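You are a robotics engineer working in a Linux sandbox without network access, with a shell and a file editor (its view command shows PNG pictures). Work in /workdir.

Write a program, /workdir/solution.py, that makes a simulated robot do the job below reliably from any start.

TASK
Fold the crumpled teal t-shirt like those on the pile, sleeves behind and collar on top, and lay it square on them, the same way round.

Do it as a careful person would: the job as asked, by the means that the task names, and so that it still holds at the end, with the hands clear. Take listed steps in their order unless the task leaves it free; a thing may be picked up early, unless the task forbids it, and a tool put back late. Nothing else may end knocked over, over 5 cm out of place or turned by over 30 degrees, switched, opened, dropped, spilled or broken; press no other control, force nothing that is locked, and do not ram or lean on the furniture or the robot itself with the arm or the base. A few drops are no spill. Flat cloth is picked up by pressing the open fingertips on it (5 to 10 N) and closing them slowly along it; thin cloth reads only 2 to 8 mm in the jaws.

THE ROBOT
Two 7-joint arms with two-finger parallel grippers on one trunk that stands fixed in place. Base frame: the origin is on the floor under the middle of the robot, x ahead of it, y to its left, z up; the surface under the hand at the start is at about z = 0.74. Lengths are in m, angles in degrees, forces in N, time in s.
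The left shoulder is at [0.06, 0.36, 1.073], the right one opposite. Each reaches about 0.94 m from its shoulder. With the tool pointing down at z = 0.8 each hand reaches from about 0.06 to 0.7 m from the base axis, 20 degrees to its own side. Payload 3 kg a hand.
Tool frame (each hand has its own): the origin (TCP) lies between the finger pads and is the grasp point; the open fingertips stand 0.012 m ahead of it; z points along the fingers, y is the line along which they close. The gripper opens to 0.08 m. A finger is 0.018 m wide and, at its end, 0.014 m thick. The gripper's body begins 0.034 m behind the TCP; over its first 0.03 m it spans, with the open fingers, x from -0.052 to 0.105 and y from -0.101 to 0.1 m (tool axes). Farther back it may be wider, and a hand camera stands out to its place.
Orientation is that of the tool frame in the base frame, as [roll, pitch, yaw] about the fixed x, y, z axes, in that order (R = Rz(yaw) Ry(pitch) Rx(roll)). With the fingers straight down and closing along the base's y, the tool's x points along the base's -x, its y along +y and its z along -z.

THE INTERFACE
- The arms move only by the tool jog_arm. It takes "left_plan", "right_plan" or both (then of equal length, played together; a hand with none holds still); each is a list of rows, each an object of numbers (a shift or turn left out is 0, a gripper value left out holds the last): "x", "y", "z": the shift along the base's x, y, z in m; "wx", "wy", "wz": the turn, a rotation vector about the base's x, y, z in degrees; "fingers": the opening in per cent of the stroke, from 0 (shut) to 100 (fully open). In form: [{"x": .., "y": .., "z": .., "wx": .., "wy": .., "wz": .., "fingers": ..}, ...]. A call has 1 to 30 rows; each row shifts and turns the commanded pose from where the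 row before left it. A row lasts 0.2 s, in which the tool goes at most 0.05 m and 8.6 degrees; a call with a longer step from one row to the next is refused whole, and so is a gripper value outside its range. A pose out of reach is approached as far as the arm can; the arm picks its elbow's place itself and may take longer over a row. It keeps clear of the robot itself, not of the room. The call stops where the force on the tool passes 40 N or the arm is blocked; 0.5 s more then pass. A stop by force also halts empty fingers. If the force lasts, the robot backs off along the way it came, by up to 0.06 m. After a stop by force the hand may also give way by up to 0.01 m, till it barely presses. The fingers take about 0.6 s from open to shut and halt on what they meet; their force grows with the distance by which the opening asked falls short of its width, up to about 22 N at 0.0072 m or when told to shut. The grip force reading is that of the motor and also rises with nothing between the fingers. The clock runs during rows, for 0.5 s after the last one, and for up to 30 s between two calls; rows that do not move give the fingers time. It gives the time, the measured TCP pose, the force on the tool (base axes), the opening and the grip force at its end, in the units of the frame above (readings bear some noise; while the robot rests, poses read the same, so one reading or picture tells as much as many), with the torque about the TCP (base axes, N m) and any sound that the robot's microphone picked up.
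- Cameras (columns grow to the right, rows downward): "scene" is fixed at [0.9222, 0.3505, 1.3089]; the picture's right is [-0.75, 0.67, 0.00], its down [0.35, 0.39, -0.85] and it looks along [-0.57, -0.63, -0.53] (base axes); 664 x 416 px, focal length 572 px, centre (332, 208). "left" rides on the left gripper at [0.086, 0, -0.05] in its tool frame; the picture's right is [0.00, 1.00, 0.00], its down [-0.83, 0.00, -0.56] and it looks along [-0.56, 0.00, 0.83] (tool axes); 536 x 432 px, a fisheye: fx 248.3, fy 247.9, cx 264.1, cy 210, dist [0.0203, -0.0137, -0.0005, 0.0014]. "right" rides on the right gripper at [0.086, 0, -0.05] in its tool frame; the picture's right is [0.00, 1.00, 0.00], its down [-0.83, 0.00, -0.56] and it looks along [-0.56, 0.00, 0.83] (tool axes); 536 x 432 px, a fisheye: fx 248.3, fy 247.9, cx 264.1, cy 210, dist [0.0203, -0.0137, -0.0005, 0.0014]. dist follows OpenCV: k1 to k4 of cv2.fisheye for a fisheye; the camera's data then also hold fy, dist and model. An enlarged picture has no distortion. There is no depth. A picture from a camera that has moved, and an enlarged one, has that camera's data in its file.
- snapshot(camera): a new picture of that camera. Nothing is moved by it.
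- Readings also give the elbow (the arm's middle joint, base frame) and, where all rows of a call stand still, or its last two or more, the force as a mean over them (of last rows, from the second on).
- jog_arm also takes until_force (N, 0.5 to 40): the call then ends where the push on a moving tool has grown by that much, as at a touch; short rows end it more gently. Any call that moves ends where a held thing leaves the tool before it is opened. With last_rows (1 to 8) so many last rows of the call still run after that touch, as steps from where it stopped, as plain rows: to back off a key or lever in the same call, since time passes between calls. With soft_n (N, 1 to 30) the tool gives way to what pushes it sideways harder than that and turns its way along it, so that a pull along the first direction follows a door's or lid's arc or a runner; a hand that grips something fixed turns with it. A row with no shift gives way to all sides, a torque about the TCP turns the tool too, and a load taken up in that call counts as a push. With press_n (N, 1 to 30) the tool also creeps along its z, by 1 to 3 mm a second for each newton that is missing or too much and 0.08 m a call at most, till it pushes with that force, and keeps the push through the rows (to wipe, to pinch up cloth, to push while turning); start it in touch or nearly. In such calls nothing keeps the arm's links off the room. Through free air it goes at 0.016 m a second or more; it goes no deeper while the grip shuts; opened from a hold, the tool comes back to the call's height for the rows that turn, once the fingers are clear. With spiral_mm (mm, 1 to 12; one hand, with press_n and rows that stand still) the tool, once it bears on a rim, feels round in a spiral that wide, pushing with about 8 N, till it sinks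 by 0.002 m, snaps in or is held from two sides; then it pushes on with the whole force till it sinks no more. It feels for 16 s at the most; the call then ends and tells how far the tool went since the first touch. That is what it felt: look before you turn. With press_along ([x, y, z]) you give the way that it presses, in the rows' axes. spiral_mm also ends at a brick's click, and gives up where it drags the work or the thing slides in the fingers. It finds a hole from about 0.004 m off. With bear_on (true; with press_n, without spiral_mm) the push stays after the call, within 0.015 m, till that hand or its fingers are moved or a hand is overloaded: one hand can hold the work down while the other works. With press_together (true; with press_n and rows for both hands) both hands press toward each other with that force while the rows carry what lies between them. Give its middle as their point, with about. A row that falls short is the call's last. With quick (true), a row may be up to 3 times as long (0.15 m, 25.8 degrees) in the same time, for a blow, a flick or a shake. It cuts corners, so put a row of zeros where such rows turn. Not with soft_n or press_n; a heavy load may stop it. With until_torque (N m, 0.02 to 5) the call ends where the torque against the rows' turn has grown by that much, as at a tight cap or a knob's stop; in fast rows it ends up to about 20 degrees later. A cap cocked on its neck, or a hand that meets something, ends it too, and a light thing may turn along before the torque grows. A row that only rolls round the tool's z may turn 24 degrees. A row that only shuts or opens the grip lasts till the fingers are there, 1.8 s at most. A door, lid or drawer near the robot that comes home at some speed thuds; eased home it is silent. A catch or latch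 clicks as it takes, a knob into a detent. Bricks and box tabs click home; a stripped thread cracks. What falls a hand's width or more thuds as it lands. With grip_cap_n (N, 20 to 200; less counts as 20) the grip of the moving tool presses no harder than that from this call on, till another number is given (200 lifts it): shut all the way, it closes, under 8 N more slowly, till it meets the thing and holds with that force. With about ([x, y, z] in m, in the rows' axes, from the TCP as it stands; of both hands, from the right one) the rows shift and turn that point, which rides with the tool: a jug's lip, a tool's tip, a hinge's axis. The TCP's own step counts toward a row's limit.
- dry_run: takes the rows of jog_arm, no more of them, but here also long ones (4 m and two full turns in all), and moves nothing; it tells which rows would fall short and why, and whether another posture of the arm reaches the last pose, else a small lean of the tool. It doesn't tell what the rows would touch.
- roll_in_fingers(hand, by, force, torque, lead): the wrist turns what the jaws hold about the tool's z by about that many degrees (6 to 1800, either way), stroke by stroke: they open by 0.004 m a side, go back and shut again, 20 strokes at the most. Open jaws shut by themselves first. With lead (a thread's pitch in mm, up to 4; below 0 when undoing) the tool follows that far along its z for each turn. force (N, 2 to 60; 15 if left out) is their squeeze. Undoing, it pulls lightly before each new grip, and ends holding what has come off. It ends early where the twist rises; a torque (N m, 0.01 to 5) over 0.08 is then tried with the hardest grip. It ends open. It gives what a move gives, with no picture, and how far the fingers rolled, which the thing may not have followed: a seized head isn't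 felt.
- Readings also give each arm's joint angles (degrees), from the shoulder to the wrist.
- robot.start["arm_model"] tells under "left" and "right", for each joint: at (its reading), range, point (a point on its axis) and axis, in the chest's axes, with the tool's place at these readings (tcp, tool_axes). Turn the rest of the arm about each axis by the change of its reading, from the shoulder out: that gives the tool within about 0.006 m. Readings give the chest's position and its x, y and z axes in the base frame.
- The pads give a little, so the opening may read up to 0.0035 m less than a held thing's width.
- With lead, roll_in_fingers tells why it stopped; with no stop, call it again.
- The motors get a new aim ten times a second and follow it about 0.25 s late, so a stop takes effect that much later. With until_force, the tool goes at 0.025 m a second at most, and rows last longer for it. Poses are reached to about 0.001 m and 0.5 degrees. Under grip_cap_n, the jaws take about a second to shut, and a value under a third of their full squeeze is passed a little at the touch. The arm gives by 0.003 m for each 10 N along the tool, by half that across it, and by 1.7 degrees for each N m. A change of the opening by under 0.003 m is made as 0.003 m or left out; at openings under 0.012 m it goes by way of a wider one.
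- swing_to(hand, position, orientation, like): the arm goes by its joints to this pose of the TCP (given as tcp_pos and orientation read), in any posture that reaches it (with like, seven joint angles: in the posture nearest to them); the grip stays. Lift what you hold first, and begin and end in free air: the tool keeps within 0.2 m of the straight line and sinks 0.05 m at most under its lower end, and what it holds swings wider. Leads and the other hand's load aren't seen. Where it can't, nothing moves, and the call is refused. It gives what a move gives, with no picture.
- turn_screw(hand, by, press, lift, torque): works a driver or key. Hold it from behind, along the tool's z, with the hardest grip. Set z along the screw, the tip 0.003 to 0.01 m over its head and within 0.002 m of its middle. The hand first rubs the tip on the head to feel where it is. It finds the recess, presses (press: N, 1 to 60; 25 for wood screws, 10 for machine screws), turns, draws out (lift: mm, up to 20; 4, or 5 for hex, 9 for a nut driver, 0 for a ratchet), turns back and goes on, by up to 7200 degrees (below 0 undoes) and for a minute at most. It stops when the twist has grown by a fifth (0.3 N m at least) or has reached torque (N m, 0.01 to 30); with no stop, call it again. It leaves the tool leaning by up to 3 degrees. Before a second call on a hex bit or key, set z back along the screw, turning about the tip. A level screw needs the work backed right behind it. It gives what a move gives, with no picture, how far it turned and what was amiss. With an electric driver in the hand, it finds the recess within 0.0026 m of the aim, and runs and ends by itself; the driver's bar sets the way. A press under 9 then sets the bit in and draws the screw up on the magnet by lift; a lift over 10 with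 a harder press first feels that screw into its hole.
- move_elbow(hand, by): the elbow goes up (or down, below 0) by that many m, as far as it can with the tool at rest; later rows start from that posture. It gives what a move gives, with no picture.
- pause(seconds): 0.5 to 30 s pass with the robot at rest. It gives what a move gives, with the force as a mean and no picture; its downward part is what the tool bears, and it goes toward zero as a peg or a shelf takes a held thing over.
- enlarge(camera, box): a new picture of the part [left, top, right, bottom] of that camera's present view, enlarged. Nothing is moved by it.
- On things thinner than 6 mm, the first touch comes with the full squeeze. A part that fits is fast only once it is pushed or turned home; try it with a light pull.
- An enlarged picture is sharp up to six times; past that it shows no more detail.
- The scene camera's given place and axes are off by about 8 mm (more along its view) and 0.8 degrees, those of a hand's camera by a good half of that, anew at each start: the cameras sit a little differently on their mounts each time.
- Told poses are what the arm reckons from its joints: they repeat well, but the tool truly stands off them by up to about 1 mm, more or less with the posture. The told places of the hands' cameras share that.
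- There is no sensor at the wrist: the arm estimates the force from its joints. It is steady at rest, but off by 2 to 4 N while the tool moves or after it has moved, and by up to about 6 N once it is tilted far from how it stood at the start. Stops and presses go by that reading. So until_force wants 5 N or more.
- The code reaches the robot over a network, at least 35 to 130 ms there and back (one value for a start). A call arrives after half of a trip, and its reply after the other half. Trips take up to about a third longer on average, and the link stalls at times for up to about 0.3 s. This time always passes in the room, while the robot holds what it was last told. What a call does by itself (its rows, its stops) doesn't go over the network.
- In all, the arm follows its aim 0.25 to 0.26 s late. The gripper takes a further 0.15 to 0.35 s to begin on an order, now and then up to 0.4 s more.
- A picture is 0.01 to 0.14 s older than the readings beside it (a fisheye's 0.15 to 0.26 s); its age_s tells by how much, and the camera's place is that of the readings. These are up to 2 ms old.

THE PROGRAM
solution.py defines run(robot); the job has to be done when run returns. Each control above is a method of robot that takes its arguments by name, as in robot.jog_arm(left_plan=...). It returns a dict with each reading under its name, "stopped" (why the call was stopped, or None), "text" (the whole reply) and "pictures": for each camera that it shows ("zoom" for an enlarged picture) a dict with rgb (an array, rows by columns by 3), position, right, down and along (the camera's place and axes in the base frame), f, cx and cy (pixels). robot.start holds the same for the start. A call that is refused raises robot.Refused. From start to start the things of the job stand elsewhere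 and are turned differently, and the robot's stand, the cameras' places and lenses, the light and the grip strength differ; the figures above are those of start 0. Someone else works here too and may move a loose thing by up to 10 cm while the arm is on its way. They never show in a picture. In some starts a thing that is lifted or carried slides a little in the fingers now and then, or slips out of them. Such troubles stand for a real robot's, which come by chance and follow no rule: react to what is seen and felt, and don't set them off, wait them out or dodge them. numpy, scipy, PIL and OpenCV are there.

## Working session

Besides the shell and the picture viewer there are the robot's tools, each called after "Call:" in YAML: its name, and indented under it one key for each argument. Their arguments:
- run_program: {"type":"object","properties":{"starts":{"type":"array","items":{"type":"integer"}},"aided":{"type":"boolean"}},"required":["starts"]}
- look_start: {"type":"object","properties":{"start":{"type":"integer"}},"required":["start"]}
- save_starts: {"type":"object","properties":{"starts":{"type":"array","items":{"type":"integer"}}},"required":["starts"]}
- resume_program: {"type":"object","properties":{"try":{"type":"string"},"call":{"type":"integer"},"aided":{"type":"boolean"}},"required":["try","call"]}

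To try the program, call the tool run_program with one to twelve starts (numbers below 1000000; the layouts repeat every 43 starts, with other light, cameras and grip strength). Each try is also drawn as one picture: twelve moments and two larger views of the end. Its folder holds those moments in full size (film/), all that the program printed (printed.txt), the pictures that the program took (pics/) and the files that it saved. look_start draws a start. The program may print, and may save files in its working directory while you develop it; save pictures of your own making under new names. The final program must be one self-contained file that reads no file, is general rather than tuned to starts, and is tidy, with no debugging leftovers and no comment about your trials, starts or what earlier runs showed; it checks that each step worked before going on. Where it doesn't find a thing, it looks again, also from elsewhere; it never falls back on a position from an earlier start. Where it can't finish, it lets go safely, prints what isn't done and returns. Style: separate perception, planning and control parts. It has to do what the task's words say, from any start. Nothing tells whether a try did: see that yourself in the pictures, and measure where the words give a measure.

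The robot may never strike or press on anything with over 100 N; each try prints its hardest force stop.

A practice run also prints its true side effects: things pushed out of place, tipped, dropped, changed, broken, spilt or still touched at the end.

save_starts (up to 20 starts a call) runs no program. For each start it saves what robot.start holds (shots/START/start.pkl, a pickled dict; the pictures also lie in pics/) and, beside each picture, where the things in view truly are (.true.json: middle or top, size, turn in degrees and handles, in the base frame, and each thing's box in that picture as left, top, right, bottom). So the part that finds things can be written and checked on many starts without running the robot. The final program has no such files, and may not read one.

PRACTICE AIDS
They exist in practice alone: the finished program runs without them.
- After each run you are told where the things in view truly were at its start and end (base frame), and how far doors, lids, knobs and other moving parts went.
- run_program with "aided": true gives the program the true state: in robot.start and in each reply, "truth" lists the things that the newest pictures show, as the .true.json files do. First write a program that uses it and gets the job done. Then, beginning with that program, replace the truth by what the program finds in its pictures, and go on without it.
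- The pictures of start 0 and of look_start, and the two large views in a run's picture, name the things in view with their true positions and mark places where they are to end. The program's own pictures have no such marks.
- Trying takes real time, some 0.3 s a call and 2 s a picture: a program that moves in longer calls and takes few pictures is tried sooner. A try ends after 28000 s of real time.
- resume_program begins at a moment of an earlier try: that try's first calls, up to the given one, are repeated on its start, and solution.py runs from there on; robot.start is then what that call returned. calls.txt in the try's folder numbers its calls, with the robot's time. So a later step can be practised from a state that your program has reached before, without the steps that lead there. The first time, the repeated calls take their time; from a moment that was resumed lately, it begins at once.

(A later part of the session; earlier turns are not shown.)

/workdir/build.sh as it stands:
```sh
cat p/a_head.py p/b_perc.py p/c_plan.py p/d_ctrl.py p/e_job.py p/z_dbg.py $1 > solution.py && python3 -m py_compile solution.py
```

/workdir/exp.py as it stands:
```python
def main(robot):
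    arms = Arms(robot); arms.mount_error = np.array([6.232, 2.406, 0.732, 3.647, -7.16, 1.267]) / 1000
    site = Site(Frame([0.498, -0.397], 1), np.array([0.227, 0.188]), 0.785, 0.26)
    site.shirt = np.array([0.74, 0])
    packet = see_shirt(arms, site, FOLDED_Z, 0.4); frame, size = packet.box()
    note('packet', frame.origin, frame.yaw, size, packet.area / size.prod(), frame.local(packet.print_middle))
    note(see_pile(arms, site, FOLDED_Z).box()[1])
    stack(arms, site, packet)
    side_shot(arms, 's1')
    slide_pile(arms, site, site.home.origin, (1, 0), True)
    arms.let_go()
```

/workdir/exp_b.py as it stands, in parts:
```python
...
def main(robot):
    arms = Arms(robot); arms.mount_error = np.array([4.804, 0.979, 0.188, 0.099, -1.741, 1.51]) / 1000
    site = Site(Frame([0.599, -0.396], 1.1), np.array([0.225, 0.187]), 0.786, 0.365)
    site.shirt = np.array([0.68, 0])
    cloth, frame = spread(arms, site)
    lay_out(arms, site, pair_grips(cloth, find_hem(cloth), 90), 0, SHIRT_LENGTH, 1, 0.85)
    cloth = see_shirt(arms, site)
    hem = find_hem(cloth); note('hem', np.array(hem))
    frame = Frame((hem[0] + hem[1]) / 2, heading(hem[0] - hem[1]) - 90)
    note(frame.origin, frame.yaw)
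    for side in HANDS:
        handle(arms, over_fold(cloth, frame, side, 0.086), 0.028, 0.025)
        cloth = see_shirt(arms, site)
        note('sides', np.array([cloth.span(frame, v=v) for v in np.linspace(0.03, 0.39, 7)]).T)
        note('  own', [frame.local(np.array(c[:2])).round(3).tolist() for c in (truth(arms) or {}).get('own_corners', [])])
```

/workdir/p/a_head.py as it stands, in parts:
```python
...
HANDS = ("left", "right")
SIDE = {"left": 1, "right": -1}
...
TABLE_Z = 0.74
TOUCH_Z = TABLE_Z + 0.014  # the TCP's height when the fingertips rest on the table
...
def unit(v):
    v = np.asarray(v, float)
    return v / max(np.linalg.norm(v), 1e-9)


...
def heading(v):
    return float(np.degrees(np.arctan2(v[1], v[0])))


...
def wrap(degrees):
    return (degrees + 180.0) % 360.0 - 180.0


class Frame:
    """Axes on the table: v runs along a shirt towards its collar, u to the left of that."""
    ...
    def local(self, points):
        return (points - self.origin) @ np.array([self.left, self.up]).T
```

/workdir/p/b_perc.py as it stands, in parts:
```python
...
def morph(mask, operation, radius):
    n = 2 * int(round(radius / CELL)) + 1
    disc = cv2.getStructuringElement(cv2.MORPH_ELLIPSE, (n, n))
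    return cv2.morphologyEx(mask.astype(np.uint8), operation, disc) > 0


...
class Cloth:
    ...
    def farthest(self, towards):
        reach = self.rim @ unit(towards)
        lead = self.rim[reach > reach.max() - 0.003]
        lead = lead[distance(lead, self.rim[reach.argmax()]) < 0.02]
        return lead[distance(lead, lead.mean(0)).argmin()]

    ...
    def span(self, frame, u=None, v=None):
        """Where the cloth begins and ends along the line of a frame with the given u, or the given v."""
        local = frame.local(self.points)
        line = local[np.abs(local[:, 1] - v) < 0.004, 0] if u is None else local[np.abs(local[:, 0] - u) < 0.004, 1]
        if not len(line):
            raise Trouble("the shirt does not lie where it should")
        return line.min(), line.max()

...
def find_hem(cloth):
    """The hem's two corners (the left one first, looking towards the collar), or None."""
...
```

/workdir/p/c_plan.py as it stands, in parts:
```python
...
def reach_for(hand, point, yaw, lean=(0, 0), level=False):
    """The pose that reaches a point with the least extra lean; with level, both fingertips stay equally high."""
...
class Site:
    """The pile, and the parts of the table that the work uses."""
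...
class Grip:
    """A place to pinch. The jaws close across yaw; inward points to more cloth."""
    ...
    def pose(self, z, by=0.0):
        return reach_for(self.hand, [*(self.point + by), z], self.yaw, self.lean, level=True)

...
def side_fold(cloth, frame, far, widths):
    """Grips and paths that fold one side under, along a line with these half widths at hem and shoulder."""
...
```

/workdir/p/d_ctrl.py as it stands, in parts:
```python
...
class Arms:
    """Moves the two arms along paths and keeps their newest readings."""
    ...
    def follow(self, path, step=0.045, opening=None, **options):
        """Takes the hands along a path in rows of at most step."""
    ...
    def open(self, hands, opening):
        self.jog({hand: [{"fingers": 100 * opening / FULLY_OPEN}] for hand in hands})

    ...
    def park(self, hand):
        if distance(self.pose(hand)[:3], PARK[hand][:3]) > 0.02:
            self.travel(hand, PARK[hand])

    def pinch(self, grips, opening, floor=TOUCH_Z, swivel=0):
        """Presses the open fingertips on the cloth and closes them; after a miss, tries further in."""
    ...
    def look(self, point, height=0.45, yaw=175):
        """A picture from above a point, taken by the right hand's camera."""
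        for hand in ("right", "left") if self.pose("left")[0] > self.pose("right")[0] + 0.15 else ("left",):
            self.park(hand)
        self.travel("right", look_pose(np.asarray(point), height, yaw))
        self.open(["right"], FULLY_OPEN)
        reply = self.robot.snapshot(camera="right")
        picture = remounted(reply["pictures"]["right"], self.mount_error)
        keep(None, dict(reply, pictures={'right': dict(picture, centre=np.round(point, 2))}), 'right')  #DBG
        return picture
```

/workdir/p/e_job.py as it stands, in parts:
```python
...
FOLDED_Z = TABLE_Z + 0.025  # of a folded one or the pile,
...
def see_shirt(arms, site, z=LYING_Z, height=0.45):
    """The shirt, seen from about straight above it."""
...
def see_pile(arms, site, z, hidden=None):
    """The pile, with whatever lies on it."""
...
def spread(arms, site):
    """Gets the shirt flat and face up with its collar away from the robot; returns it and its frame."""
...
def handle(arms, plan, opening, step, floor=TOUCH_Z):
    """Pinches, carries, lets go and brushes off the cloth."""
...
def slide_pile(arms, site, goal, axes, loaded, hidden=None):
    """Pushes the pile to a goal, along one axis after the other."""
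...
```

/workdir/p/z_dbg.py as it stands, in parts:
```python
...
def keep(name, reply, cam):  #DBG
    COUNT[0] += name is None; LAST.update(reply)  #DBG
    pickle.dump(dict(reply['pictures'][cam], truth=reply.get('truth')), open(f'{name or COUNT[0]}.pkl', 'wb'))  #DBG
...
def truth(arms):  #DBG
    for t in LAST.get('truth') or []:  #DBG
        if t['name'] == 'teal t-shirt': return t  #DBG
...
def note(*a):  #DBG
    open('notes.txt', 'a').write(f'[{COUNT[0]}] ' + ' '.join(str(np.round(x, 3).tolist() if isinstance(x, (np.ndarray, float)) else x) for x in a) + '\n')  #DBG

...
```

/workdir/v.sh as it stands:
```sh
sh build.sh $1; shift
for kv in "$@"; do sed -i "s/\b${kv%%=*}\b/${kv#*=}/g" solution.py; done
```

Call:
resume_program:
  try: "runs/037_start5"
  call: 80
  aided: true

```text
start 5: the program ran to its end; ended at 223 s after 23 calls; force stops 0; side effects: none; picture: runs/041_start5/film.png
truly, at the start (base frame, m): teal t-shirt middle [0.649, -0.086, 0.766], its own corners (two of the hem, then the upper outer ends) [[0.58, -0.178, 0.742], [0.593, -0.004, 0.747], [0.645, -0.044, 0.741], [0.637, -0.13, 0.741]], the middle of its top edge [0.674, -0.019, 0.751], 22% lying open; folded teal t-shirt middle [0.6, -0.397, 0.771], turned -89.0 degrees; folded teal t-shirt middle [0.61, -0.393, 0.75], turned -91.0 degrees
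truly, at the end (base frame, m): teal t-shirt middle [0.667, -0.003, 0.746], its own corners (two of the hem, then the upper outer ends) [[0.841, 0.154, 0.753], [0.831, -0.143, 0.758], [0.558, -0.219, 0.743], [0.548, 0.2, 0.742]], the middle of its top edge [0.469, -0.009, 0.742], 82% lying open
Trouble('the right arm fell short')
```

```bash
cd /workdir; cat runs/041_start5/notes.txt | cut -c1-300 | head -30; tail -8 runs/041_start5/log.txt | cut -c1-500; COLS=4 python3 tools/m.py 41 380 @1 @2
```

```text
[1]   flat (True, np.True_, np.True_, np.True_, np.True_) [[0.048, 0.423], [-0.048, 0.419]] [0.008, 0.271] [0.31, 0.312, 0.314, 0.312] 0.206 -0.19 [0.458, -0.007] 1.543
[1]   pinch {'left': ([0.459, 0.138, 0.755, 40.8, 0.272, -0.162], 0.0029), 'right': ([0.471, -0.149, 0.755, -19.4, 0.26, 0.438], 0.0029)}
[2] hem [[0.86, -0.148], [0.866, 0.152]]
[2] [0.863, 0.002] -181.146
[2] flaps {'left': np.float64(0.05559008497420867), 'right': np.float64(0.10681107790449126)} [array([0.85011432, 0.14387611]), array([0.56374581, 0.20083472])]
[2] Traceback (most recent call last):
  File "solution.py", line 588, in travel
    self.state = self.robot.swing_to(hand=hand, position=pose[:3].tolist(), like=joints.tolist(),
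                 ~~~~~~~~~~~~~~~~~~~^^^^^^^^^^^^^^^^^^^^^^^^^^^^^^^^^^^^^^^^^^^^^^^^^^^^^^^^^^^^^
                                     orientation=rotation(pose).as_euler("xyz", degrees=True).tolist())
                                     ^^^^^^^^^^^^^^^^^^^^^^^^^^^^^^^^^^^^^^^^^^^^^^^^^^^^^^^^^^^^^^^^^^
           ~~~~~~~~~~~~^^
Refused: it found no way there; nothing moved

During handling of the above exception, another exception occurred:

Traceback (most recent call last):
  File "solution.py", line 892, in run
    try: (globals().get('main') or _run)(robot)  #DBG
         ~~~~~~~~~~~~~~~~~~~~~~~~~~~~~~~^^^^^^^
  File "solution.py", line 923, in main
    handle(arms, over_fold(cloth, frame, side, 0.086), 0.028, 0.025)
    ~~~~~~^^^^^^^^^^^^^^^^^^^^^^^^^^^^^^^^^^^^^^^^^^^^^^^^^^^^^^^^^^
  File "solution.py", line 793, in handle
    arms.pinch(grips, opening, floor, swivel=35)
    ~~~~~~~~~~^^^^^^^^^^^^^^^^^^^^^^^^^^^^^^^^^^
t=201.9 wall=101 {} stop=None l:[0.85, 0.14, 0.76, -0.222, 11.494, -3.202] w=0.0218 g=0.1 E=[0.37, 0.27, 1.09] q3=-3.7 r:[0.849, -0.14, 0.761, -0.059, 11.81, 3.241] w=0.0218 g=0.1 E=[0.37, -0.26, 1.09] q3=-8.0 
t=203.2 wall=106 {} stop=None l:[0.849, 0.14, 0.864, -0.212, 11.494, -3.101] w=0.0218 g=0.2 E=[0.36, 0.27, 1.16] q3=-4.0 r:[0.849, -0.14, 0.864, 0.044, 11.904, 3.262] w=0.0218 g=0.1 E=[0.36, -0.26, 1.16] q3=-8.6 
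t=207.0 wall=110 swing left [-11.0, -47.0, -0.0, 155.0, -0.0, 72.0, -56.0] [-11.0, -47.0, -1.0, 155.0, -0.0, 71.0, -56.0] stop=None l:[0.36, 0.42, 1.1, -45.0, 0.071, -0.212] w=0.0218 g=0.0 E=[-0.11, 0.33, 1.35] q3=-0.6 r:[0.849, -0.14, 0.863, -0.059, 11.81, 3.241] w=0.0218 g=0.1 E=[0.36, -0.26, 1.16] q3=-8.5 
t=211.0 wall=113 swing right [40.0, 3.0, -0.0, 113.0, -18.0, 51.0, -125.0] [38.0, 3.0, 2.0, 113.0, -18.0, 51.0, -125.0] stop=None l:[0.36, 0.42, 1.1, -45.0, 0.071, -0.212] w=0.0218 g=0.1 E=[-0.11, 0.33, 1.35] q3=-0.6 r:[0.552, 0.007, 1.113, 174.8, 20.017, -1.822] w=0.0218 g=0.0 E=[0.13, -0.3, 1.38] q3=2.1 
t=212.4 wall=114 {} stop=None l:[0.36, 0.42, 1.1, -45.0, 0.071, -0.212] w=0.0218 g=0.1 E=[-0.11, 0.33, 1.35] q3=-0.6 r:[0.552, 0.007, 1.114, 174.8, 20.017, -1.822] w=0.0798 g=0.1 E=[0.13, -0.3, 1.38] q3=2.1 
t=215.6 wall=117 swing right [3.0, -47.0, 7.0, 155.0, 5.0, 72.0, -39.0] [5.0, -47.0, 6.0, 155.0, 4.0, 72.0, -38.0] stop=None l:[0.36, 0.42, 1.1, -45.0, 0.071, -0.212] w=0.0218 g=0.0 E=[-0.11, 0.33, 1.35] q3=-0.6 r:[0.36, -0.3, 1.1, 44.8, -0.071, -0.07] w=0.0798 g=0.0 E=[-0.11, -0.37, 1.35] q3=5.7 
t=219.6 wall=120 swing left [-1.0, 67.0, 35.0, 49.0, -38.0, 65.0, -153.0] [0.0, 67.0, 33.0, 49.0, -36.0, 64.0, -154.0] stop=None l:[0.85, 0.143, 0.884, -181.207, 8.096, -0.27] w=0.0218 g=0.1 E=[0.38, 0.31, 1.14] q3=33.2 r:[0.36, -0.3, 1.1, 44.9, -0.142, -0.141] w=0.0798 g=0.2 E=[-0.11, -0.37, 1.35] q3=5.7 
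t=222.8 wall=122 {} stop=None l:[0.85, 0.144, 0.884, -181.107, 8.097, -0.256] w=0.0218 g=0.0 E=[0.38, 0.32, 1.14] q3=33.2 r:[0.535, 0.131, 0.914, 5.2, 0.217, -0.181] w=0.0798 g=0.0 E=[0.27, -0.23, 1.28] q3=26.2 right hand out of reach, approached as far as the arm can: row 12 (row 12: the arm would meet the other arm; short by 0.036 m and 3.0 degrees)
```

View /workdir/view/a.png

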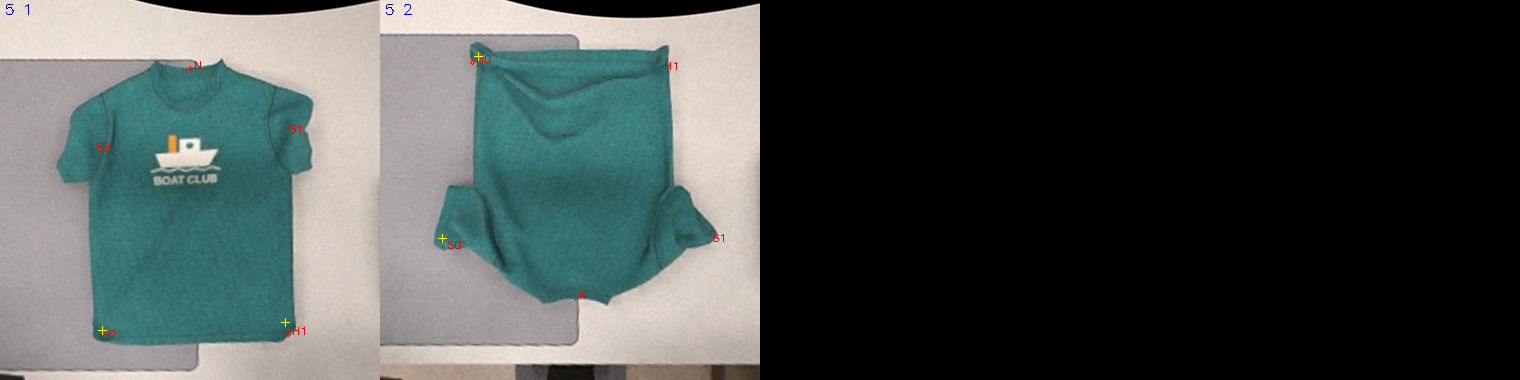

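```bash
cd /workdir; tail -8 runs/041_start5/calls.txt | cut -c1-160; cat > exp_b2.py <<'EOF'
def turn_in(hand, point, out, yaw, flap):
    g = Grip(hand, point, yaw, -out)
    def at(share, rise, up=0.0):
        return {hand: g.pose(TOUCH_Z + up + rise * flap, -share * flap * out)}
    return [g], [at(0.3, 0.5, 0.005), at(1, 0.8, 0.005), at(1.6, 0.5, 0.01), at(2, 0, 0.012)], [at(2.2, 0, 0.025), at(2.2, 0, 0.11)]
def one(arms, plan):
    grips, carry, leave = plan
    arms.pinch(grips, 0.028); arms.follow(carry, step=0.025); arms.open([grips[0].hand], 0.016); arms.follow(leave)
def main(robot):
    arms = Arms(robot); arms.mount_error = np.array([4.804, 0.979, 0.188, 0.099, -1.741, 1.51]) / 1000
    site = Site(Frame([0.599, -0.396], 1.1), np.array([0.225, 0.187]), 0.786, 0.365)
    site.shirt = np.array([0.68, 0])
    cloth = see_shirt(arms, site)
    hem = find_hem(cloth); note('hem', np.array(hem))
    frame = Frame((hem[0] + hem[1]) / 2, heading(hem[0] - hem[1]) - 90)
    half = 0.086
    for side in HANDS:
        s = -SIDE[side]; out = s * frame.left
        d = unit(0.75 * out + 0.66 * frame.up)
        sleeve = cloth.farthest(d) - 0.012 * d
        one(arms, turn_in(side, sleeve, out, wrap(frame.yaw - 180), s * frame.local(sleeve)[0] - half))
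        cloth = see_shirt(arms, site)
        u = s * max(s * np.array(cloth.span(frame, v=0.025))) - s * 0.008
        p = frame.at(u, 0.02)
        one(arms, turn_in(side, p, out, wrap(frame.yaw - 180), s * u - half))
        cloth = see_shirt(arms, site)
        note('sides', np.array([cloth.span(frame, v=v) for v in np.linspace(0.03, 0.36, 7)]).T)
        note('  own', [frame.local(np.array(c[:2])).round(3).tolist() for c in (truth(arms) or {}).get('own_corners', [])])
EOF
sh v.sh exp_b2.py OVER=0.035 WID=0
```

```text
95 203.2 s jog_arm
96 207.0 s swing_to
97 211.0 s swing_to
98 212.4 s jog_arm
99 212.4 s snapshot
100 215.6 s swing_to
101 219.6 s swing_to
102 222.8 s jog_arm
```

Call:
resume_program:
  try: "runs/041_start5"
  call: 99
  aided: true

```text
start 5: the program ran to its end; ended at 321 s after 50 calls; force stops 0; side effects: none; picture: runs/042_start5/film.png
truly, at the start (base frame, m): teal t-shirt middle [0.649, -0.086, 0.766], its own corners (two of the hem, then the upper outer ends) [[0.58, -0.178, 0.742], [0.593, -0.004, 0.747], [0.645, -0.044, 0.741], [0.637, -0.13, 0.741]], the middle of its top edge [0.674, -0.019, 0.751], 22% lying open; folded teal t-shirt middle [0.6, -0.397, 0.771], turned -89.0 degrees; folded teal t-shirt middle [0.61, -0.393, 0.75], turned -91.0 degrees
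truly, at the end (base frame, m): teal t-shirt middle [0.669, 0.006, 0.75], its own corners (two of the hem, then the upper outer ends) [[0.808, 0.065, 0.792], [0.847, -0.062, 0.747], [0.577, 0.059, 0.758], [0.551, -0.021, 0.753]], the middle of its top edge [0.47, -0.008, 0.742], 47% lying open
```

```bash
cd /workdir; cat runs/042_start5/notes.txt | cut -c1-300 | head -30; COLS=5 python3 tools/m.py 42 380 @1 @2 @3 @4 @5
```

```text
[1] hem [[0.858, -0.152], [0.864, 0.152]]
[1]   pinch {'left': ([0.562, 0.198, 0.755, -1.3, 0.502, 0.089], 0.0039)}
[2]   pinch {'left': ([0.846, 0.133, 0.756, -1.317, 9.693, -0.421], 0.0)}
[2]   pinch {'left': ([0.847, 0.124, 0.756, -1.027, 10.293, -0.481], 0.0029)}
[3] sides [[-0.087, -0.096, -0.095, -0.094, -0.087, -0.084, -0.083], [0.141, 0.146, 0.151, 0.156, 0.213, 0.198, 0.127]]
[3]   own [[-0.064, 0.053], [0.126, 0.026], [0.227, 0.292], [0.034, 0.307]]
[3]   pinch {'right': ([0.579, -0.213, 0.755, -1.2, 0.398, -0.108], 0.0026)}
[4]   pinch {'right': ([0.841, -0.087, 0.762, -0.975, 14.301, -0.048], 0.0052)}
[5] sides [[-0.083, -0.094, -0.095, -0.094, -0.091, -0.086, -0.087], [0.099, 0.098, 0.091, 0.084, 0.087, 0.088, 0.079]]
[5]   own [[-0.064, 0.054], [0.062, 0.013], [-0.053, 0.285], [0.027, 0.31]]
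```

View /workdir/view/a.png

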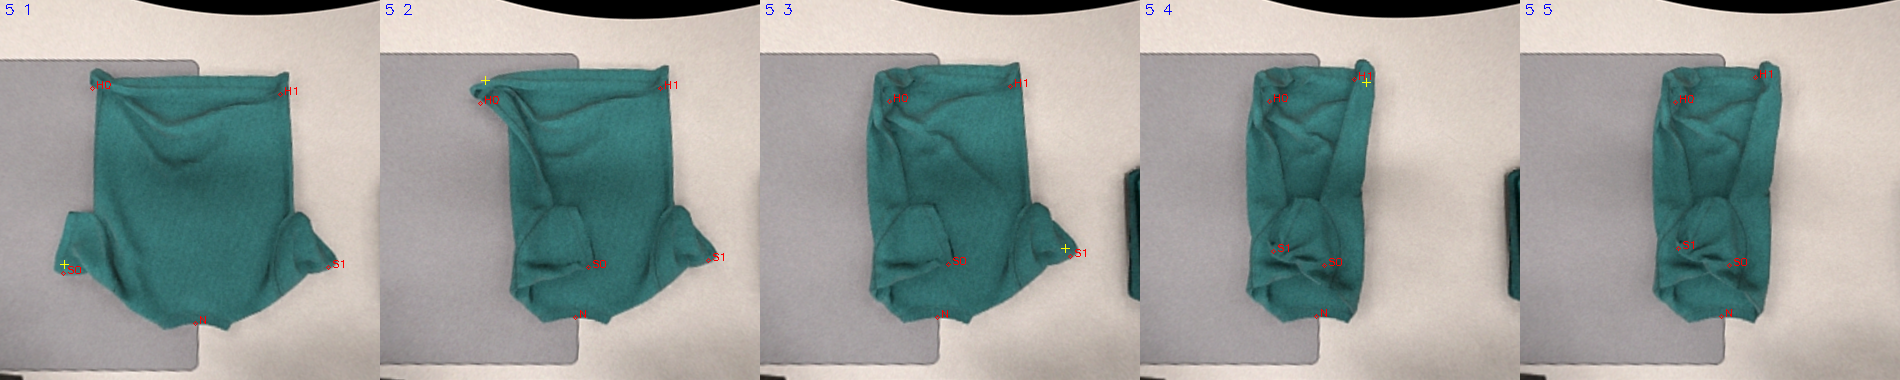

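```bash
cd /workdir; for r in runs/02[0-9]_* runs/03[0-9]_*; do if grep -q "packet" $r/notes.txt 2>/dev/null; then echo "== $r"; grep -h "widths = \|^WID" $r/solution.py | grep -v ptp | head -2 | cut -c1-150; grep "own\|packet\|sides\|stacked" $r/notes.txt | grep -v "^ \|Trouble" | tail -5 | cut -c1-260; fi; done
```

```text
== runs/035_start2
    widths = site.size[1] / 2 - np.array([0.015, 0.007])
[1] packet [0.743, -0.002] 0.0 [0.224, 0.206] 0.88 [-0.009, -0.035]
[7] stacked [-0.0, -0.015] -2.603 [0.241, 0.229] [-0.011, -0.056]
== runs/037_start0
    widths = site.size[1] / 2 - np.array([0.008, 0.016])
[11] sides [[-0.065, -0.064, -0.063, -0.066, -0.069], [0.161, 0.162, 0.163, 0.188, 0.19]] moved [0.003, -0.01]
[12] sides [[-0.066, -0.069, -0.07, -0.071, -0.071], [0.084, 0.081, 0.082, 0.081, 0.085]] moved [0.004, 0.003]
== runs/037_start10
    widths = site.size[1] / 2 - np.array([0.008, 0.016])
[12] sides [[-0.086, -0.084, -0.078, -0.076, -0.076], [0.158, 0.16, 0.164, 0.214, 0.194]] moved [0.006, -0.011]
[13] sides [[-0.083, -0.083, -0.081, -0.077, -0.073], [0.081, 0.071, 0.071, 0.071, 0.075]] moved [0.005, 0.004]
== runs/037_start13
    widths = site.size[1] / 2 - np.array([0.008, 0.016])
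== runs/037_start2
    widths = site.size[1] / 2 - np.array([0.008, 0.016])
[18] sides [[-0.098, -0.091, -0.084, -0.079, -0.076], [0.146, 0.149, 0.152, 0.193, 0.17]] moved [0.009, -0.003]
[19] sides [[-0.1, -0.097, -0.092, -0.085, -0.08], [0.093, 0.087, 0.076, 0.075, 0.074]] moved [0.005, 0.006]
== runs/037_start20
    widths = site.size[1] / 2 - np.array([0.008, 0.016])
[11] sides [[-0.076, -0.064, -0.062, -0.064, -0.07], [0.158, 0.16, 0.162, 0.184, 0.192]] moved [0.004, -0.008]
[12] sides [[-0.072, -0.066, -0.068, -0.07, -0.071], [0.082, 0.078, 0.078, 0.082, 0.088]] moved [0.004, 0.0]
== runs/037_start27
    widths = site.size[1] / 2 - np.array([0.008, 0.016])
[13] sides [[-0.076, -0.065, -0.062, -0.069, -0.071], [0.152, 0.153, 0.154, 0.221, 0.179]] moved [0.007, -0.01]
[14] sides [[-0.074, -0.065, -0.068, -0.073, -0.075], [0.102, 0.081, 0.078, 0.079, 0.081]] moved [0.001, 0.004]
== runs/037_start35
    widths = site.size[1] / 2 - np.array([0.008, 0.016])
[11] sides [[-0.077, -0.075, -0.075, -0.075, -0.077], [0.16, 0.163, 0.163, 0.213, 0.203]] moved [0.006, -0.012]
[12] sides [[-0.077, -0.075, -0.077, -0.079, -0.082], [0.089, 0.073, 0.075, 0.073, 0.074]] moved [0.002, 0.006]
== runs/037_start5
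    widths = site.size[1] / 2 - np.array([0.008, 0.016])
[11] sides [[-0.072, -0.07, -0.07, -0.073, -0.079], [0.162, 0.16, 0.162, 0.21, 0.178]] moved [0.007, -0.01]
[12] sides [[-0.075, -0.073, -0.073, -0.081, -0.086], [0.095, 0.075, 0.073, 0.073, 0.075]] moved [0.003, 0.009]
== runs/038_start5
    widths = site.size[1] / 2 - np.array([0.002,0.006])
== runs/039_start5
    widths = site.size[1] / 2 - np.array([0.002,0.006])
[3]   own [[0.045, 0.003], [-0.025, 0.009], [-0.008, 0.342], [0.077, 0.327]]
[3] sides [[-0.085, -0.085, -0.087, -0.086, -0.084], [0.093, 0.087, 0.084, 0.082, 0.086]] moved [0.004, 0.003]
[4]   own [[0.057, 0.068], [-0.073, 0.068], [0.01, 0.062], [0.076, 0.052]] 0.785 [[-0.076, -0.09, -0.098, -0.102], [0.094, 0.098, 0.1, 0.102]]
[4] packet [0.752, -0.02] 0.0 [0.23, 0.206] 0.87 [0.021, -0.038]
[9] stacked [-0.0, -0.009] -1.736 [0.242, 0.224] [0.023, -0.052]
```

```bash
cd /workdir; cat > exp_c0.py <<'EOF'
def own(arms, frame): note('  own', [frame.local(np.array(c[:2])).round(3).tolist() for c in (truth(arms) or {}).get('own_corners', [])], (truth(arms) or {}).get('top_z'))
def start(robot):
    arms = Arms(robot); arms.mount_error = np.array([4.804, 0.979, 0.188, 0.099, -1.741, 1.51]) / 1000
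    site = Site(Frame([0.599, -0.396], 1.1), np.array([0.225, 0.187]), 0.786, 0.365)
    site.shirt = np.array([0.68, 0])
    return arms, site
def sides_under(arms, site, cloth, frame, widths):
    for far in ("right", "left"):
        handle(arms, side_fold(cloth, frame, far, widths), 0.028, 0.025)
        before, cloth = cloth, see_shirt(arms, site)
        frame = Frame(frame.at(frame.local(cloth.print_middle)[0] - frame.local(before.print_middle)[0], 0), frame.yaw)
        own(arms, frame)
        note('sides', np.array([cloth.span(frame, v=v) for v in np.linspace(0.04, 0.36, 5)]).T, frame.origin, frame.yaw)
    return cloth, frame
def zoom(arms, name, point, half=0.2):
    pic = arms.robot.start['pictures'].get('scene') if 'pictures' in arms.robot.start else None
    d = np.array(point) - [0.9222, 0.3505, 1.3089]
    x, y, z = d @ [-0.75, 0.67, 0], d @ [0.35, 0.39, -0.85], d @ [-0.57, -0.63, -0.53]
    c = np.array([332 + 572 * x / z, 208 + 572 * y / z]); r = 572 * half / z
    box = [max(c[0] - r, 0), max(c[1] - r, 0), min(c[0] + r, 663), min(c[1] + r, 415)]
    keep(name, arms.robot.enlarge(camera='scene', box=[int(b) for b in box]), 'zoom')
def report(arms, site, c):
    f = site.pile
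    note('  truth', [(f.local(np.array(t['centre'][:2])).round(3).tolist(), [f.local(np.array(c[:2])).round(3).tolist() for c in t.get('corners', [])], t.get('top_z')) for t in LAST.get('truth') or [] if 'shirt' in t['name']]); own(arms, f)
    note('spans', np.array([c.span(f, v=v) for v in (-0.09, -0.04, 0.01, 0.06)]).T, np.array([c.span(f, u=u) for u in (-0.06, 0, 0.06)]).T, f.local(c.print_middle))
EOF
cat > exp_c1.py <<'EOF'
def main(robot):
    arms, site = start(robot)
    cloth, frame = spread(arms, site)
    cloth, frame = sides_under(arms, site, cloth, frame, [0.076, 0.096])
    site.home = site.pile
    slide_pile(arms, site, np.array([0.6, frame.origin[1] - 0.225]), (1,), False, morph(cloth.mask, cv2.MORPH_DILATE, 0.014))
    see_shirt(arms, site)
EOF
cat exp_c0.py exp_c1.py > exp.py; sh v.sh exp.py OVER=0.035 WID=0
```

```text
(no output)
```

Call:
resume_program:
  try: "runs/037_start5"
  call: 80
  aided: true

```text
start 5: the program ran to its end; ended at 264 s after 40 calls; force stops 0; side effects: ts pile was pushed out of place; picture: runs/043_start5/film.png
truly, at the start (base frame, m): teal t-shirt middle [0.649, -0.086, 0.766], its own corners (two of the hem, then the upper outer ends) [[0.58, -0.178, 0.742], [0.593, -0.004, 0.747], [0.645, -0.044, 0.741], [0.637, -0.13, 0.741]], the middle of its top edge [0.674, -0.019, 0.751], 22% lying open; folded teal t-shirt middle [0.6, -0.397, 0.771], turned -89.0 degrees; folded teal t-shirt middle [0.61, -0.393, 0.75], turned -91.0 degrees
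truly, at the end (base frame, m): teal t-shirt middle [0.679, 0.002, 0.752], its own corners (two of the hem, then the upper outer ends) [[0.461, 0.031, 0.747], [0.48, -0.042, 0.751], [0.801, -0.015, 0.741], [0.791, 0.039, 0.741]], the middle of its top edge [0.875, 0.007, 0.742], 47% lying open; folded teal t-shirt middle [0.598, -0.234, 0.771], turned -87.0 degrees; folded teal t-shirt middle [0.61, -0.236, 0.75], turned -88.0 degrees
```

```bash
cd /workdir; cat runs/043_start5/notes.txt | cut -c1-300 | head -30; tail -1 runs/043_start5/calls.txt; COLS=5 python3 tools/m.py 43 380 @2 @3 @5
```

```text
[1]   flat (True, np.True_, np.True_, np.True_, np.True_) [[0.048, 0.422], [-0.048, 0.418]] [0.008, 0.269] [0.308, 0.312, 0.314, 0.312] 0.206 -0.19 [0.459, -0.007] 1.477
[1]   pinch {'right': ([0.847, -0.091, 0.756, 181.5, 14.095, 0.369], 0.0034), 'left': ([0.457, -0.083, 0.755, 1.499, 0.31, -0.392], 0.0021)}
[2]   own [[0.159, -0.009], [-0.028, 0.018], [-0.008, 0.342], [0.163, 0.288]] 0.773
[2] sides [[-0.064, -0.066, -0.064, -0.076, -0.092], [0.16, 0.16, 0.162, 0.208, 0.174]] [0.459, -0.015] 1.477
[2]   pinch {'left': ([0.847, 0.09, 0.756, -178.657, 16.105, -0.012], 0.0036), 'right': ([0.452, 0.061, 0.755, 1.3, 0.498, 0.111], 0.0026)}
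[3]   own [[0.042, 0.003], [-0.031, 0.02], [-0.012, 0.342], [0.042, 0.333]] 0.78
[3] sides [[-0.066, -0.072, -0.07, -0.08, -0.09], [0.082, 0.074, 0.078, 0.084, 0.096]] [0.459, -0.011] 1.477
[4] pushed [0.0, 1.0] 0.16 [0.598, -0.233] 2.386
120 264.3 s snapshot
```

View /workdir/view/a.png

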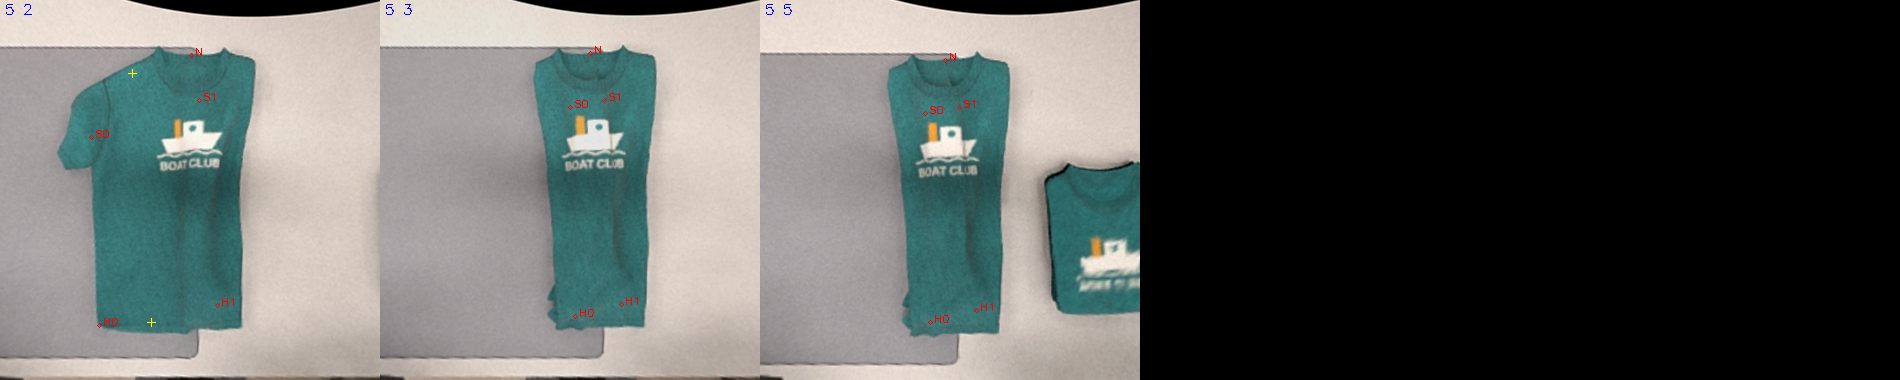

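```bash
cd /workdir; tail -1 runs/042_start5/calls.txt; cat > exp_b3.py <<'EOF'
def collar_over(cloth, frame, length):
    top = frame.local(cloth.rim)[:, 1].max()
    mid = np.mean(cloth.span(frame, v=0.33))
    grips = []
    for hand in HANDS:
        u = mid - SIDE[hand] * 0.064
        grips.append(Grip(hand, frame.at(u, cloth.span(frame, u=u)[1] - 0.014), wrap(frame.yaw - 180) - 90 * SIDE[hand], -frame.up, lean=[0, -10 * SIDE[hand]]))
    v = np.mean([frame.local(g.point)[1] for g in grips])
    r = length - (top - v) + 0.005
    note('r', r, top, v)
    def at(share, rise, up=0.0):
        return {g.hand: g.pose(TOUCH_Z + up + rise * r, -share * r * frame.up) for g in grips}
    return grips, [at(0.25, 0.45), at(0.7, 0.8), at(1.3, 0.8), at(1.75, 0.45, 0.01), at(2, 0, 0.025)], [at(2.08, 0, 0.04), at(2.08, 0, 0.12)]
def main(robot):
    arms, site = start(robot)
    cloth = see_shirt(arms, site)
    frame = Frame([0.861, 0], 178.9)
    handle(arms, collar_over(cloth, frame, 0.215), 0.034, 0.025)
    site.shirt = np.array([0.77, 0])
    packet = see_shirt(arms, site, FOLDED_Z, 0.4)
    f, size = packet.box(); own(arms, f)
    note('packet', f.origin, f.yaw, size, packet.area / size.prod(), f.local(packet.print_middle))
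    zoom(arms, 'z1', [0.77, 0, 0.76], 0.17)
    site.home = site.pile
    slide_pile(arms, site, np.array([0.6, -0.23]), (1,), False, morph(packet.mask, cv2.MORPH_DILATE, 0.014))
EOF
cat exp_c0.py exp_b3.py > exp.py; sh v.sh exp.py OVER=0.035 WID=0; python3 -c "
import pickle
print(pickle.load(open('runs/039_start5/9.pkl','rb'))['truth'][0])"
```

```text
149 320.6 s snapshot
{'name': 'teal t-shirt', 'centre': [0.471, -0.008, 0.795], 'corners': [[0.364, 0.074, 0.795], [0.38, -0.103, 0.803], [0.557, -0.123, 0.8], [0.555, 0.091, 0.786]], 'top_z': 0.822, 'own_corners': [[0.547, 0.058, 0.792], [0.562, -0.099, 0.785], [0.536, -0.017, 0.799], [0.519, 0.068, 0.797]], 'lies_open': 0.3, 'neck': [0.585, 0.01, 0.784]}
```

Call:
resume_program:
  try: "runs/042_start5"
  call: 149
  aided: true

```text
start 5: the program ran to its end; ended at 379 s after 27 calls; force stops 0; side effects: ts pile was pushed out of place; picture: runs/044_start5/film.png
truly, at the start (base frame, m): teal t-shirt middle [0.649, -0.086, 0.766], its own corners (two of the hem, then the upper outer ends) [[0.58, -0.178, 0.742], [0.593, -0.004, 0.747], [0.645, -0.044, 0.741], [0.637, -0.13, 0.741]], the middle of its top edge [0.674, -0.019, 0.751], 22% lying open; folded teal t-shirt middle [0.6, -0.397, 0.771], turned -89.0 degrees; folded teal t-shirt middle [0.61, -0.393, 0.75], turned -91.0 degrees
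truly, at the end (base frame, m): teal t-shirt middle [0.807, 0.01, 0.759], its own corners (two of the hem, then the upper outer ends) [[0.862, 0.059, 0.766], [0.856, -0.076, 0.747], [0.736, 0.022, 0.756], [0.82, 0.04, 0.752]], the middle of its top edge [0.884, -0.022, 0.754], 27% lying open; folded teal t-shirt middle [0.599, -0.229, 0.771], turned -87.0 degrees; folded teal t-shirt middle [0.61, -0.232, 0.75], turned -89.0 degrees
```

```bash
cd /workdir; cat runs/044_start5/notes.txt | cut -c1-300 | head -30; tail -1 runs/044_start5/calls.txt; HALF=0.22 COLS=3 python3 tools/m.py 44 380 @1 @2 z1
```

```text
[1] r 0.195 0.396 0.371
[1]   pinch {'left': ([0.502, 0.072, 0.757, -91.449, 0.346, -9.812], 0.0), 'right': ([0.482, -0.054, 0.758, 88.7, 0.234, 10.297], 0.0062)}
[1]   pinch {'left': ([0.51, 0.071, 0.758, -90.939, 0.529, -10.01], 0.0034)}
[2]   own [[0.066, 0.029], [-0.066, 0.059], [-0.003, -0.082], [0.036, -0.006]] 0.791
[2] packet [0.816, 0.003] -15.422 [0.192, 0.221] 0.848 [0.005, -0.024]
[3] pushed [0.0, 1.0] 0.166 [0.598, -0.229] 2.386
176 379.3 s snapshot
```

View /workdir/view/a.png

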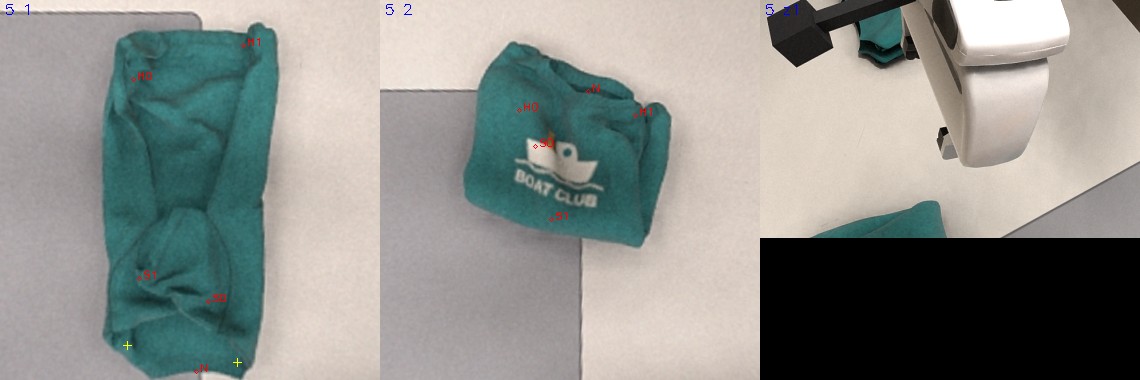

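```bash
cd /workdir; grep -n snapshot runs/039_start5/calls.txt | tail -12 | tr '\n' ' '; cat > exp_c2.py <<'EOF'
def main(robot):
    arms, site = start(robot)
    cloth = see_shirt(arms, site)
    site.home = site.pile
    slide_pile(arms, site, np.array([0.6, -0.235]), (1,), False, morph(cloth.mask, cv2.MORPH_DILATE, 0.014))
    see_shirt(arms, site)
EOF
cat exp_c0.py exp_c2.py > exp.py; sh v.sh exp.py OVER=0.035 WID=0
```

```text
61:61 127.7 s snapshot 80:80 167.1 s snapshot 83:83 169.6 s snapshot 95:95 201.6 s snapshot 109:109 241.1 s snapshot 121:121 272.1 s snapshot 124:124 275.7 s snapshot 132:132 290.0 s snapshot 140:140 315.6 s snapshot 143:143 318.5 s snapshot 156:156 350.9 s snapshot 164:164 371.2 s snapshot 
```

Call:
resume_program:
  try: "runs/039_start5"
  call: 109
  aided: true

```text
start 5: the program ran to its end; ended at 268 s after 14 calls; force stops 0; side effects: ts pile was pushed out of place; picture: runs/045_start5/film.png
truly, at the start (base frame, m): teal t-shirt middle [0.649, -0.086, 0.766], its own corners (two of the hem, then the upper outer ends) [[0.58, -0.178, 0.742], [0.593, -0.004, 0.747], [0.645, -0.044, 0.741], [0.637, -0.13, 0.741]], the middle of its top edge [0.674, -0.019, 0.751], 22% lying open; folded teal t-shirt middle [0.6, -0.397, 0.771], turned -89.0 degrees; folded teal t-shirt middle [0.61, -0.393, 0.75], turned -91.0 degrees
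truly, at the end (base frame, m): teal t-shirt middle [0.677, -0.002, 0.751], its own corners (two of the hem, then the upper outer ends) [[0.457, 0.029, 0.747], [0.465, -0.041, 0.742], [0.797, -0.017, 0.741], [0.781, 0.068, 0.741]], the middle of its top edge [0.876, 0.005, 0.742], 50% lying open; folded teal t-shirt middle [0.6, -0.235, 0.771], turned -88.0 degrees; folded teal t-shirt middle [0.611, -0.237, 0.75], turned -89.0 degrees
```

```bash
cd /workdir; cat runs/045_start5/notes.txt | cut -c1-300 | head; tail -1 runs/045_start5/calls.txt
cat >> exp_c0.py <<'EOF'
def strip_frame(cloth):
    rough = Frame(cloth.middle, 0)
    a, b = (rough.at(np.mean(cloth.span(rough, v=v)), v) for v in (-0.12, 0.15))
    rough = Frame(a, heading(b - a))
    return Frame(rough.at(0, cloth.span(rough, u=0)[0]), rough.yaw)
def fold_onto(site, cloth, frame, inset, lean):
    length = site.size[0] + 0.006
    pile, rise = site.pile, site.top - TABLE_Z
    v = frame.local(cloth.rim)[:, 1].max() - length
    spots = {hand: u - inset * SIDE[hand] for hand, u in zip(HANDS, cloth.span(frame, v=v)[::-1])}
    grips = [Grip(hand, frame.at(spots[hand], v), frame.yaw - 90 * SIDE[hand], -SIDE[hand] * frame.left, lean=-lean * SIDE[hand] * frame.left) for hand in HANDS]
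    def at(place, ahead, up):
        return {h: reach_for(h, [*place.at(spots[h], ahead), TOUCH_Z + up], place.yaw - 90 * SIDE[h], -lean * SIDE[h] * place.left) for h in HANDS}
    near = -site.size[0] / 2 + 0.006
    hang = length - 0.01
    return grips, [at(frame, v + 0.02, 0.1), at(frame, v + 0.05, rise + hang + 0.01), at(pile, near + hang, rise + hang + 0.01)], \
        [at(pile, near + 0.55 * hang, rise + 0.55 * hang), at(pile, near + 0.02, rise + 0.04), at(pile, near, rise + 0.014)], [at(pile, near - 0.02, rise + 0.024), at(pile, near - 0.025, rise + 0.11)]
EOF
cat > exp_c3.py <<'EOF'
def main(robot):
    arms, site = start(robot)
    site.pile = Frame([0.598, -0.233], 2.386); site.home = site.pile
    cloth = see_shirt(arms, site)
    frame = strip_frame(cloth); note(frame.origin, frame.yaw)
    grips, lift, lay, leave = fold_onto(site, cloth, frame, INSET, 10)
    arms.pinch(grips, OPENING, swivel=35)
    arms.follow(lift, step=0.025)
    zoom(arms, 'z1', [0.7, -0.233, 0.9], 0.18)
    arms.follow(lay[:1], step=0.025)
    zoom(arms, 'z2', [0.65, -0.233, 0.85], 0.18)
    arms.follow(lay[1:], step=0.025)
    arms.open(HANDS, 0.018)
    arms.follow(leave)
    top = see_pile(arms, site, 0.795); report(arms, site, top)
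    f, size = top.box(); note('box', site.pile.local(f.origin), f.yaw - site.pile.yaw, size, top.area / size.prod())
    arms.park('right'); zoom(arms, 'z3', [0.6, -0.233, 0.79], 0.16)
EOF
cat exp_c0.py exp_c3.py > exp.py; sh v.sh exp.py OVER=0.035 WID=0 INSET=0.02 OPENING=0.04
```

```text
[2] pushed [0.0, 1.0] 0.161 [0.6, -0.235] 2.337
123 267.7 s snapshot
```

Call:
resume_program:
  try: "runs/045_start5"
  call: 123
  aided: true

```text
start 5: the program ran to its end; ended at 309 s after 21 calls; force stops 0; side effects: ts pile was pushed out of place; picture: runs/046_start5/film.png
truly, at the start (base frame, m): teal t-shirt middle [0.649, -0.086, 0.766], its own corners (two of the hem, then the upper outer ends) [[0.58, -0.178, 0.742], [0.593, -0.004, 0.747], [0.645, -0.044, 0.741], [0.637, -0.13, 0.741]], the middle of its top edge [0.674, -0.019, 0.751], 22% lying open; folded teal t-shirt middle [0.6, -0.397, 0.771], turned -89.0 degrees; folded teal t-shirt middle [0.61, -0.393, 0.75], turned -91.0 degrees
truly, at the end (base frame, m): teal t-shirt middle [0.587, -0.237, 0.797], its own corners (two of the hem, then the upper outer ends) [[0.658, -0.127, 0.764], [0.645, -0.308, 0.786], [0.646, -0.265, 0.796], [0.627, -0.169, 0.792]], the middle of its top edge [0.713, -0.228, 0.785], 33% lying open; folded teal t-shirt middle [0.6, -0.235, 0.771], turned -88.0 degrees; folded teal t-shirt middle [0.611, -0.237, 0.75], turned -89.0 degrees
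```

```bash
cd /workdir; cat runs/046_start5/notes.txt | cut -c1-400 | head -30; HALF=0.2 COLS=4 python3 tools/m.py 46 380 z1 z2 ^2 z3
```

```text
[1] [0.452, -0.01] 0.849
[1]   pinch {'left': ([0.652, 0.055, 0.756, -88.857, 0.692, -9.888], 0.0047), 'right': ([0.654, -0.074, 0.756, 90.874, 0.148, 9.803], 0.0039)}
[2]   truth [([-0.004, -0.011], [[0.083, -0.126], [-0.087, -0.122], [-0.106, 0.077], [0.084, 0.092]], 0.83), ([-0.002, 0.002], [], None), ([-0.005, 0.013], [], None)]
[2]   own [[0.103, 0.064], [-0.077, 0.044], [-0.034, 0.047], [0.063, 0.032]] 0.83
[2] spans [[-0.091, -0.1, -0.108, -0.113], [0.095, 0.101, 0.103, 0.095]] [[-0.127, -0.124, -0.118], [0.106, 0.112, 0.108]] [0.006, -0.037]
[2] box [-0.004, -0.003] -2.386 [0.248, 0.216] 0.86
```

View /workdir/view/a.png

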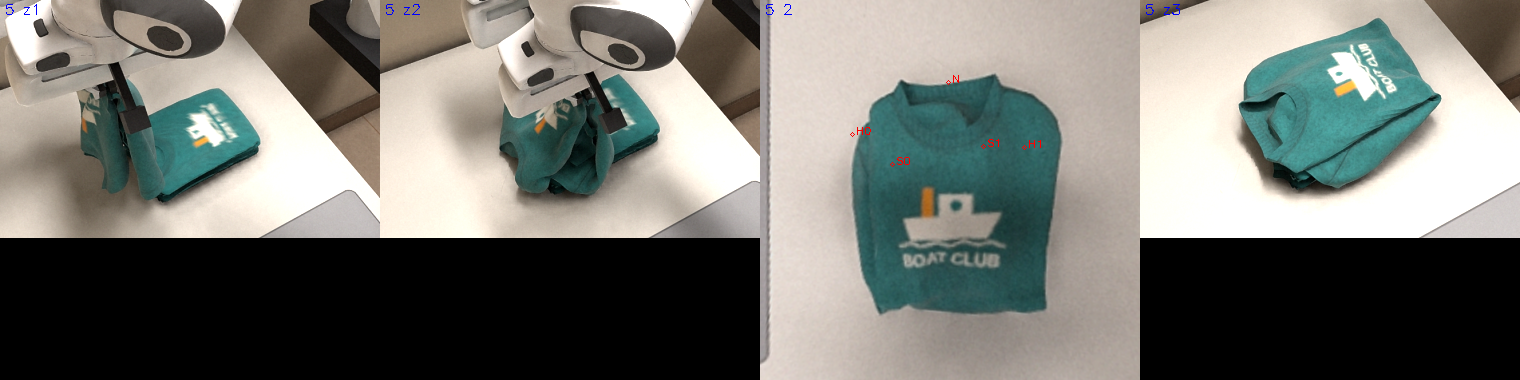

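```bash
cd /workdir; cat >> exp_c0.py <<'EOF'
def roll_fold(site, cloth, frame, inset, high, ahead, extra):
    length = site.size[0] + 0.006
    v = frame.local(cloth.rim)[:, 1].max() - length
    drop = v - cloth.span(frame, u=0)[0]
    grips = [Grip(hand, frame.at(u - inset * SIDE[hand], v), frame.yaw - 90 * SIDE[hand], -SIDE[hand] * frame.left, lean=-10 * SIDE[hand] * frame.left) for hand, u in zip(HANDS, cloth.span(frame, v=v)[::-1])]
    def at(a, up): return {g.hand: g.pose(TOUCH_Z + up, a * frame.up) for g in grips}
    end = ahead - np.sqrt(drop ** 2 - high ** 2) - drop - extra
    note('drop', drop, 'end', end)
    return grips, [at(0.04, 0.6 * high), at(0.1, high), at(ahead, high), at(end + 0.12, high), at(end + 0.03, 0.04), at(end, 0.014)], [at(end - 0.02, 0.024), at(end - 0.025, 0.11)]
def packet_report(arms, site):
    packet = see_shirt(arms, site, FOLDED_Z, 0.4)
    f, size = packet.box(); own(arms, f)
    note('packet', f.origin, f.yaw, size, packet.area / size.prod(), f.local(packet.print_middle), np.array([packet.span(f, v=v) for v in (-0.09, -0.04, 0.01, 0.06)]).T)
    return packet
EOF
cat > exp_c4.py <<'EOF'
def main(robot):
    arms, site = start(robot)
    site.pile = Frame([0.6, -0.235], 2.386); site.home = site.pile
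    cloth = see_shirt(arms, site)
    frame = strip_frame(cloth); note(frame.origin, frame.yaw)
    handle(arms, roll_fold(site, cloth, frame, 0.022, HIGH, 0.21, 0.02), 0.04, 0.025)
    site.shirt = np.array([0.6, 0]); packet_report(arms, site)
    arms.park('right'); zoom(arms, 'z3', [0.6, 0, 0.77], 0.16)
EOF
cat exp_c0.py exp_c4.py > exp.py; sh v.sh exp.py OVER=0.035 WID=0 HIGH=0.1
```

```text
(no output)
```

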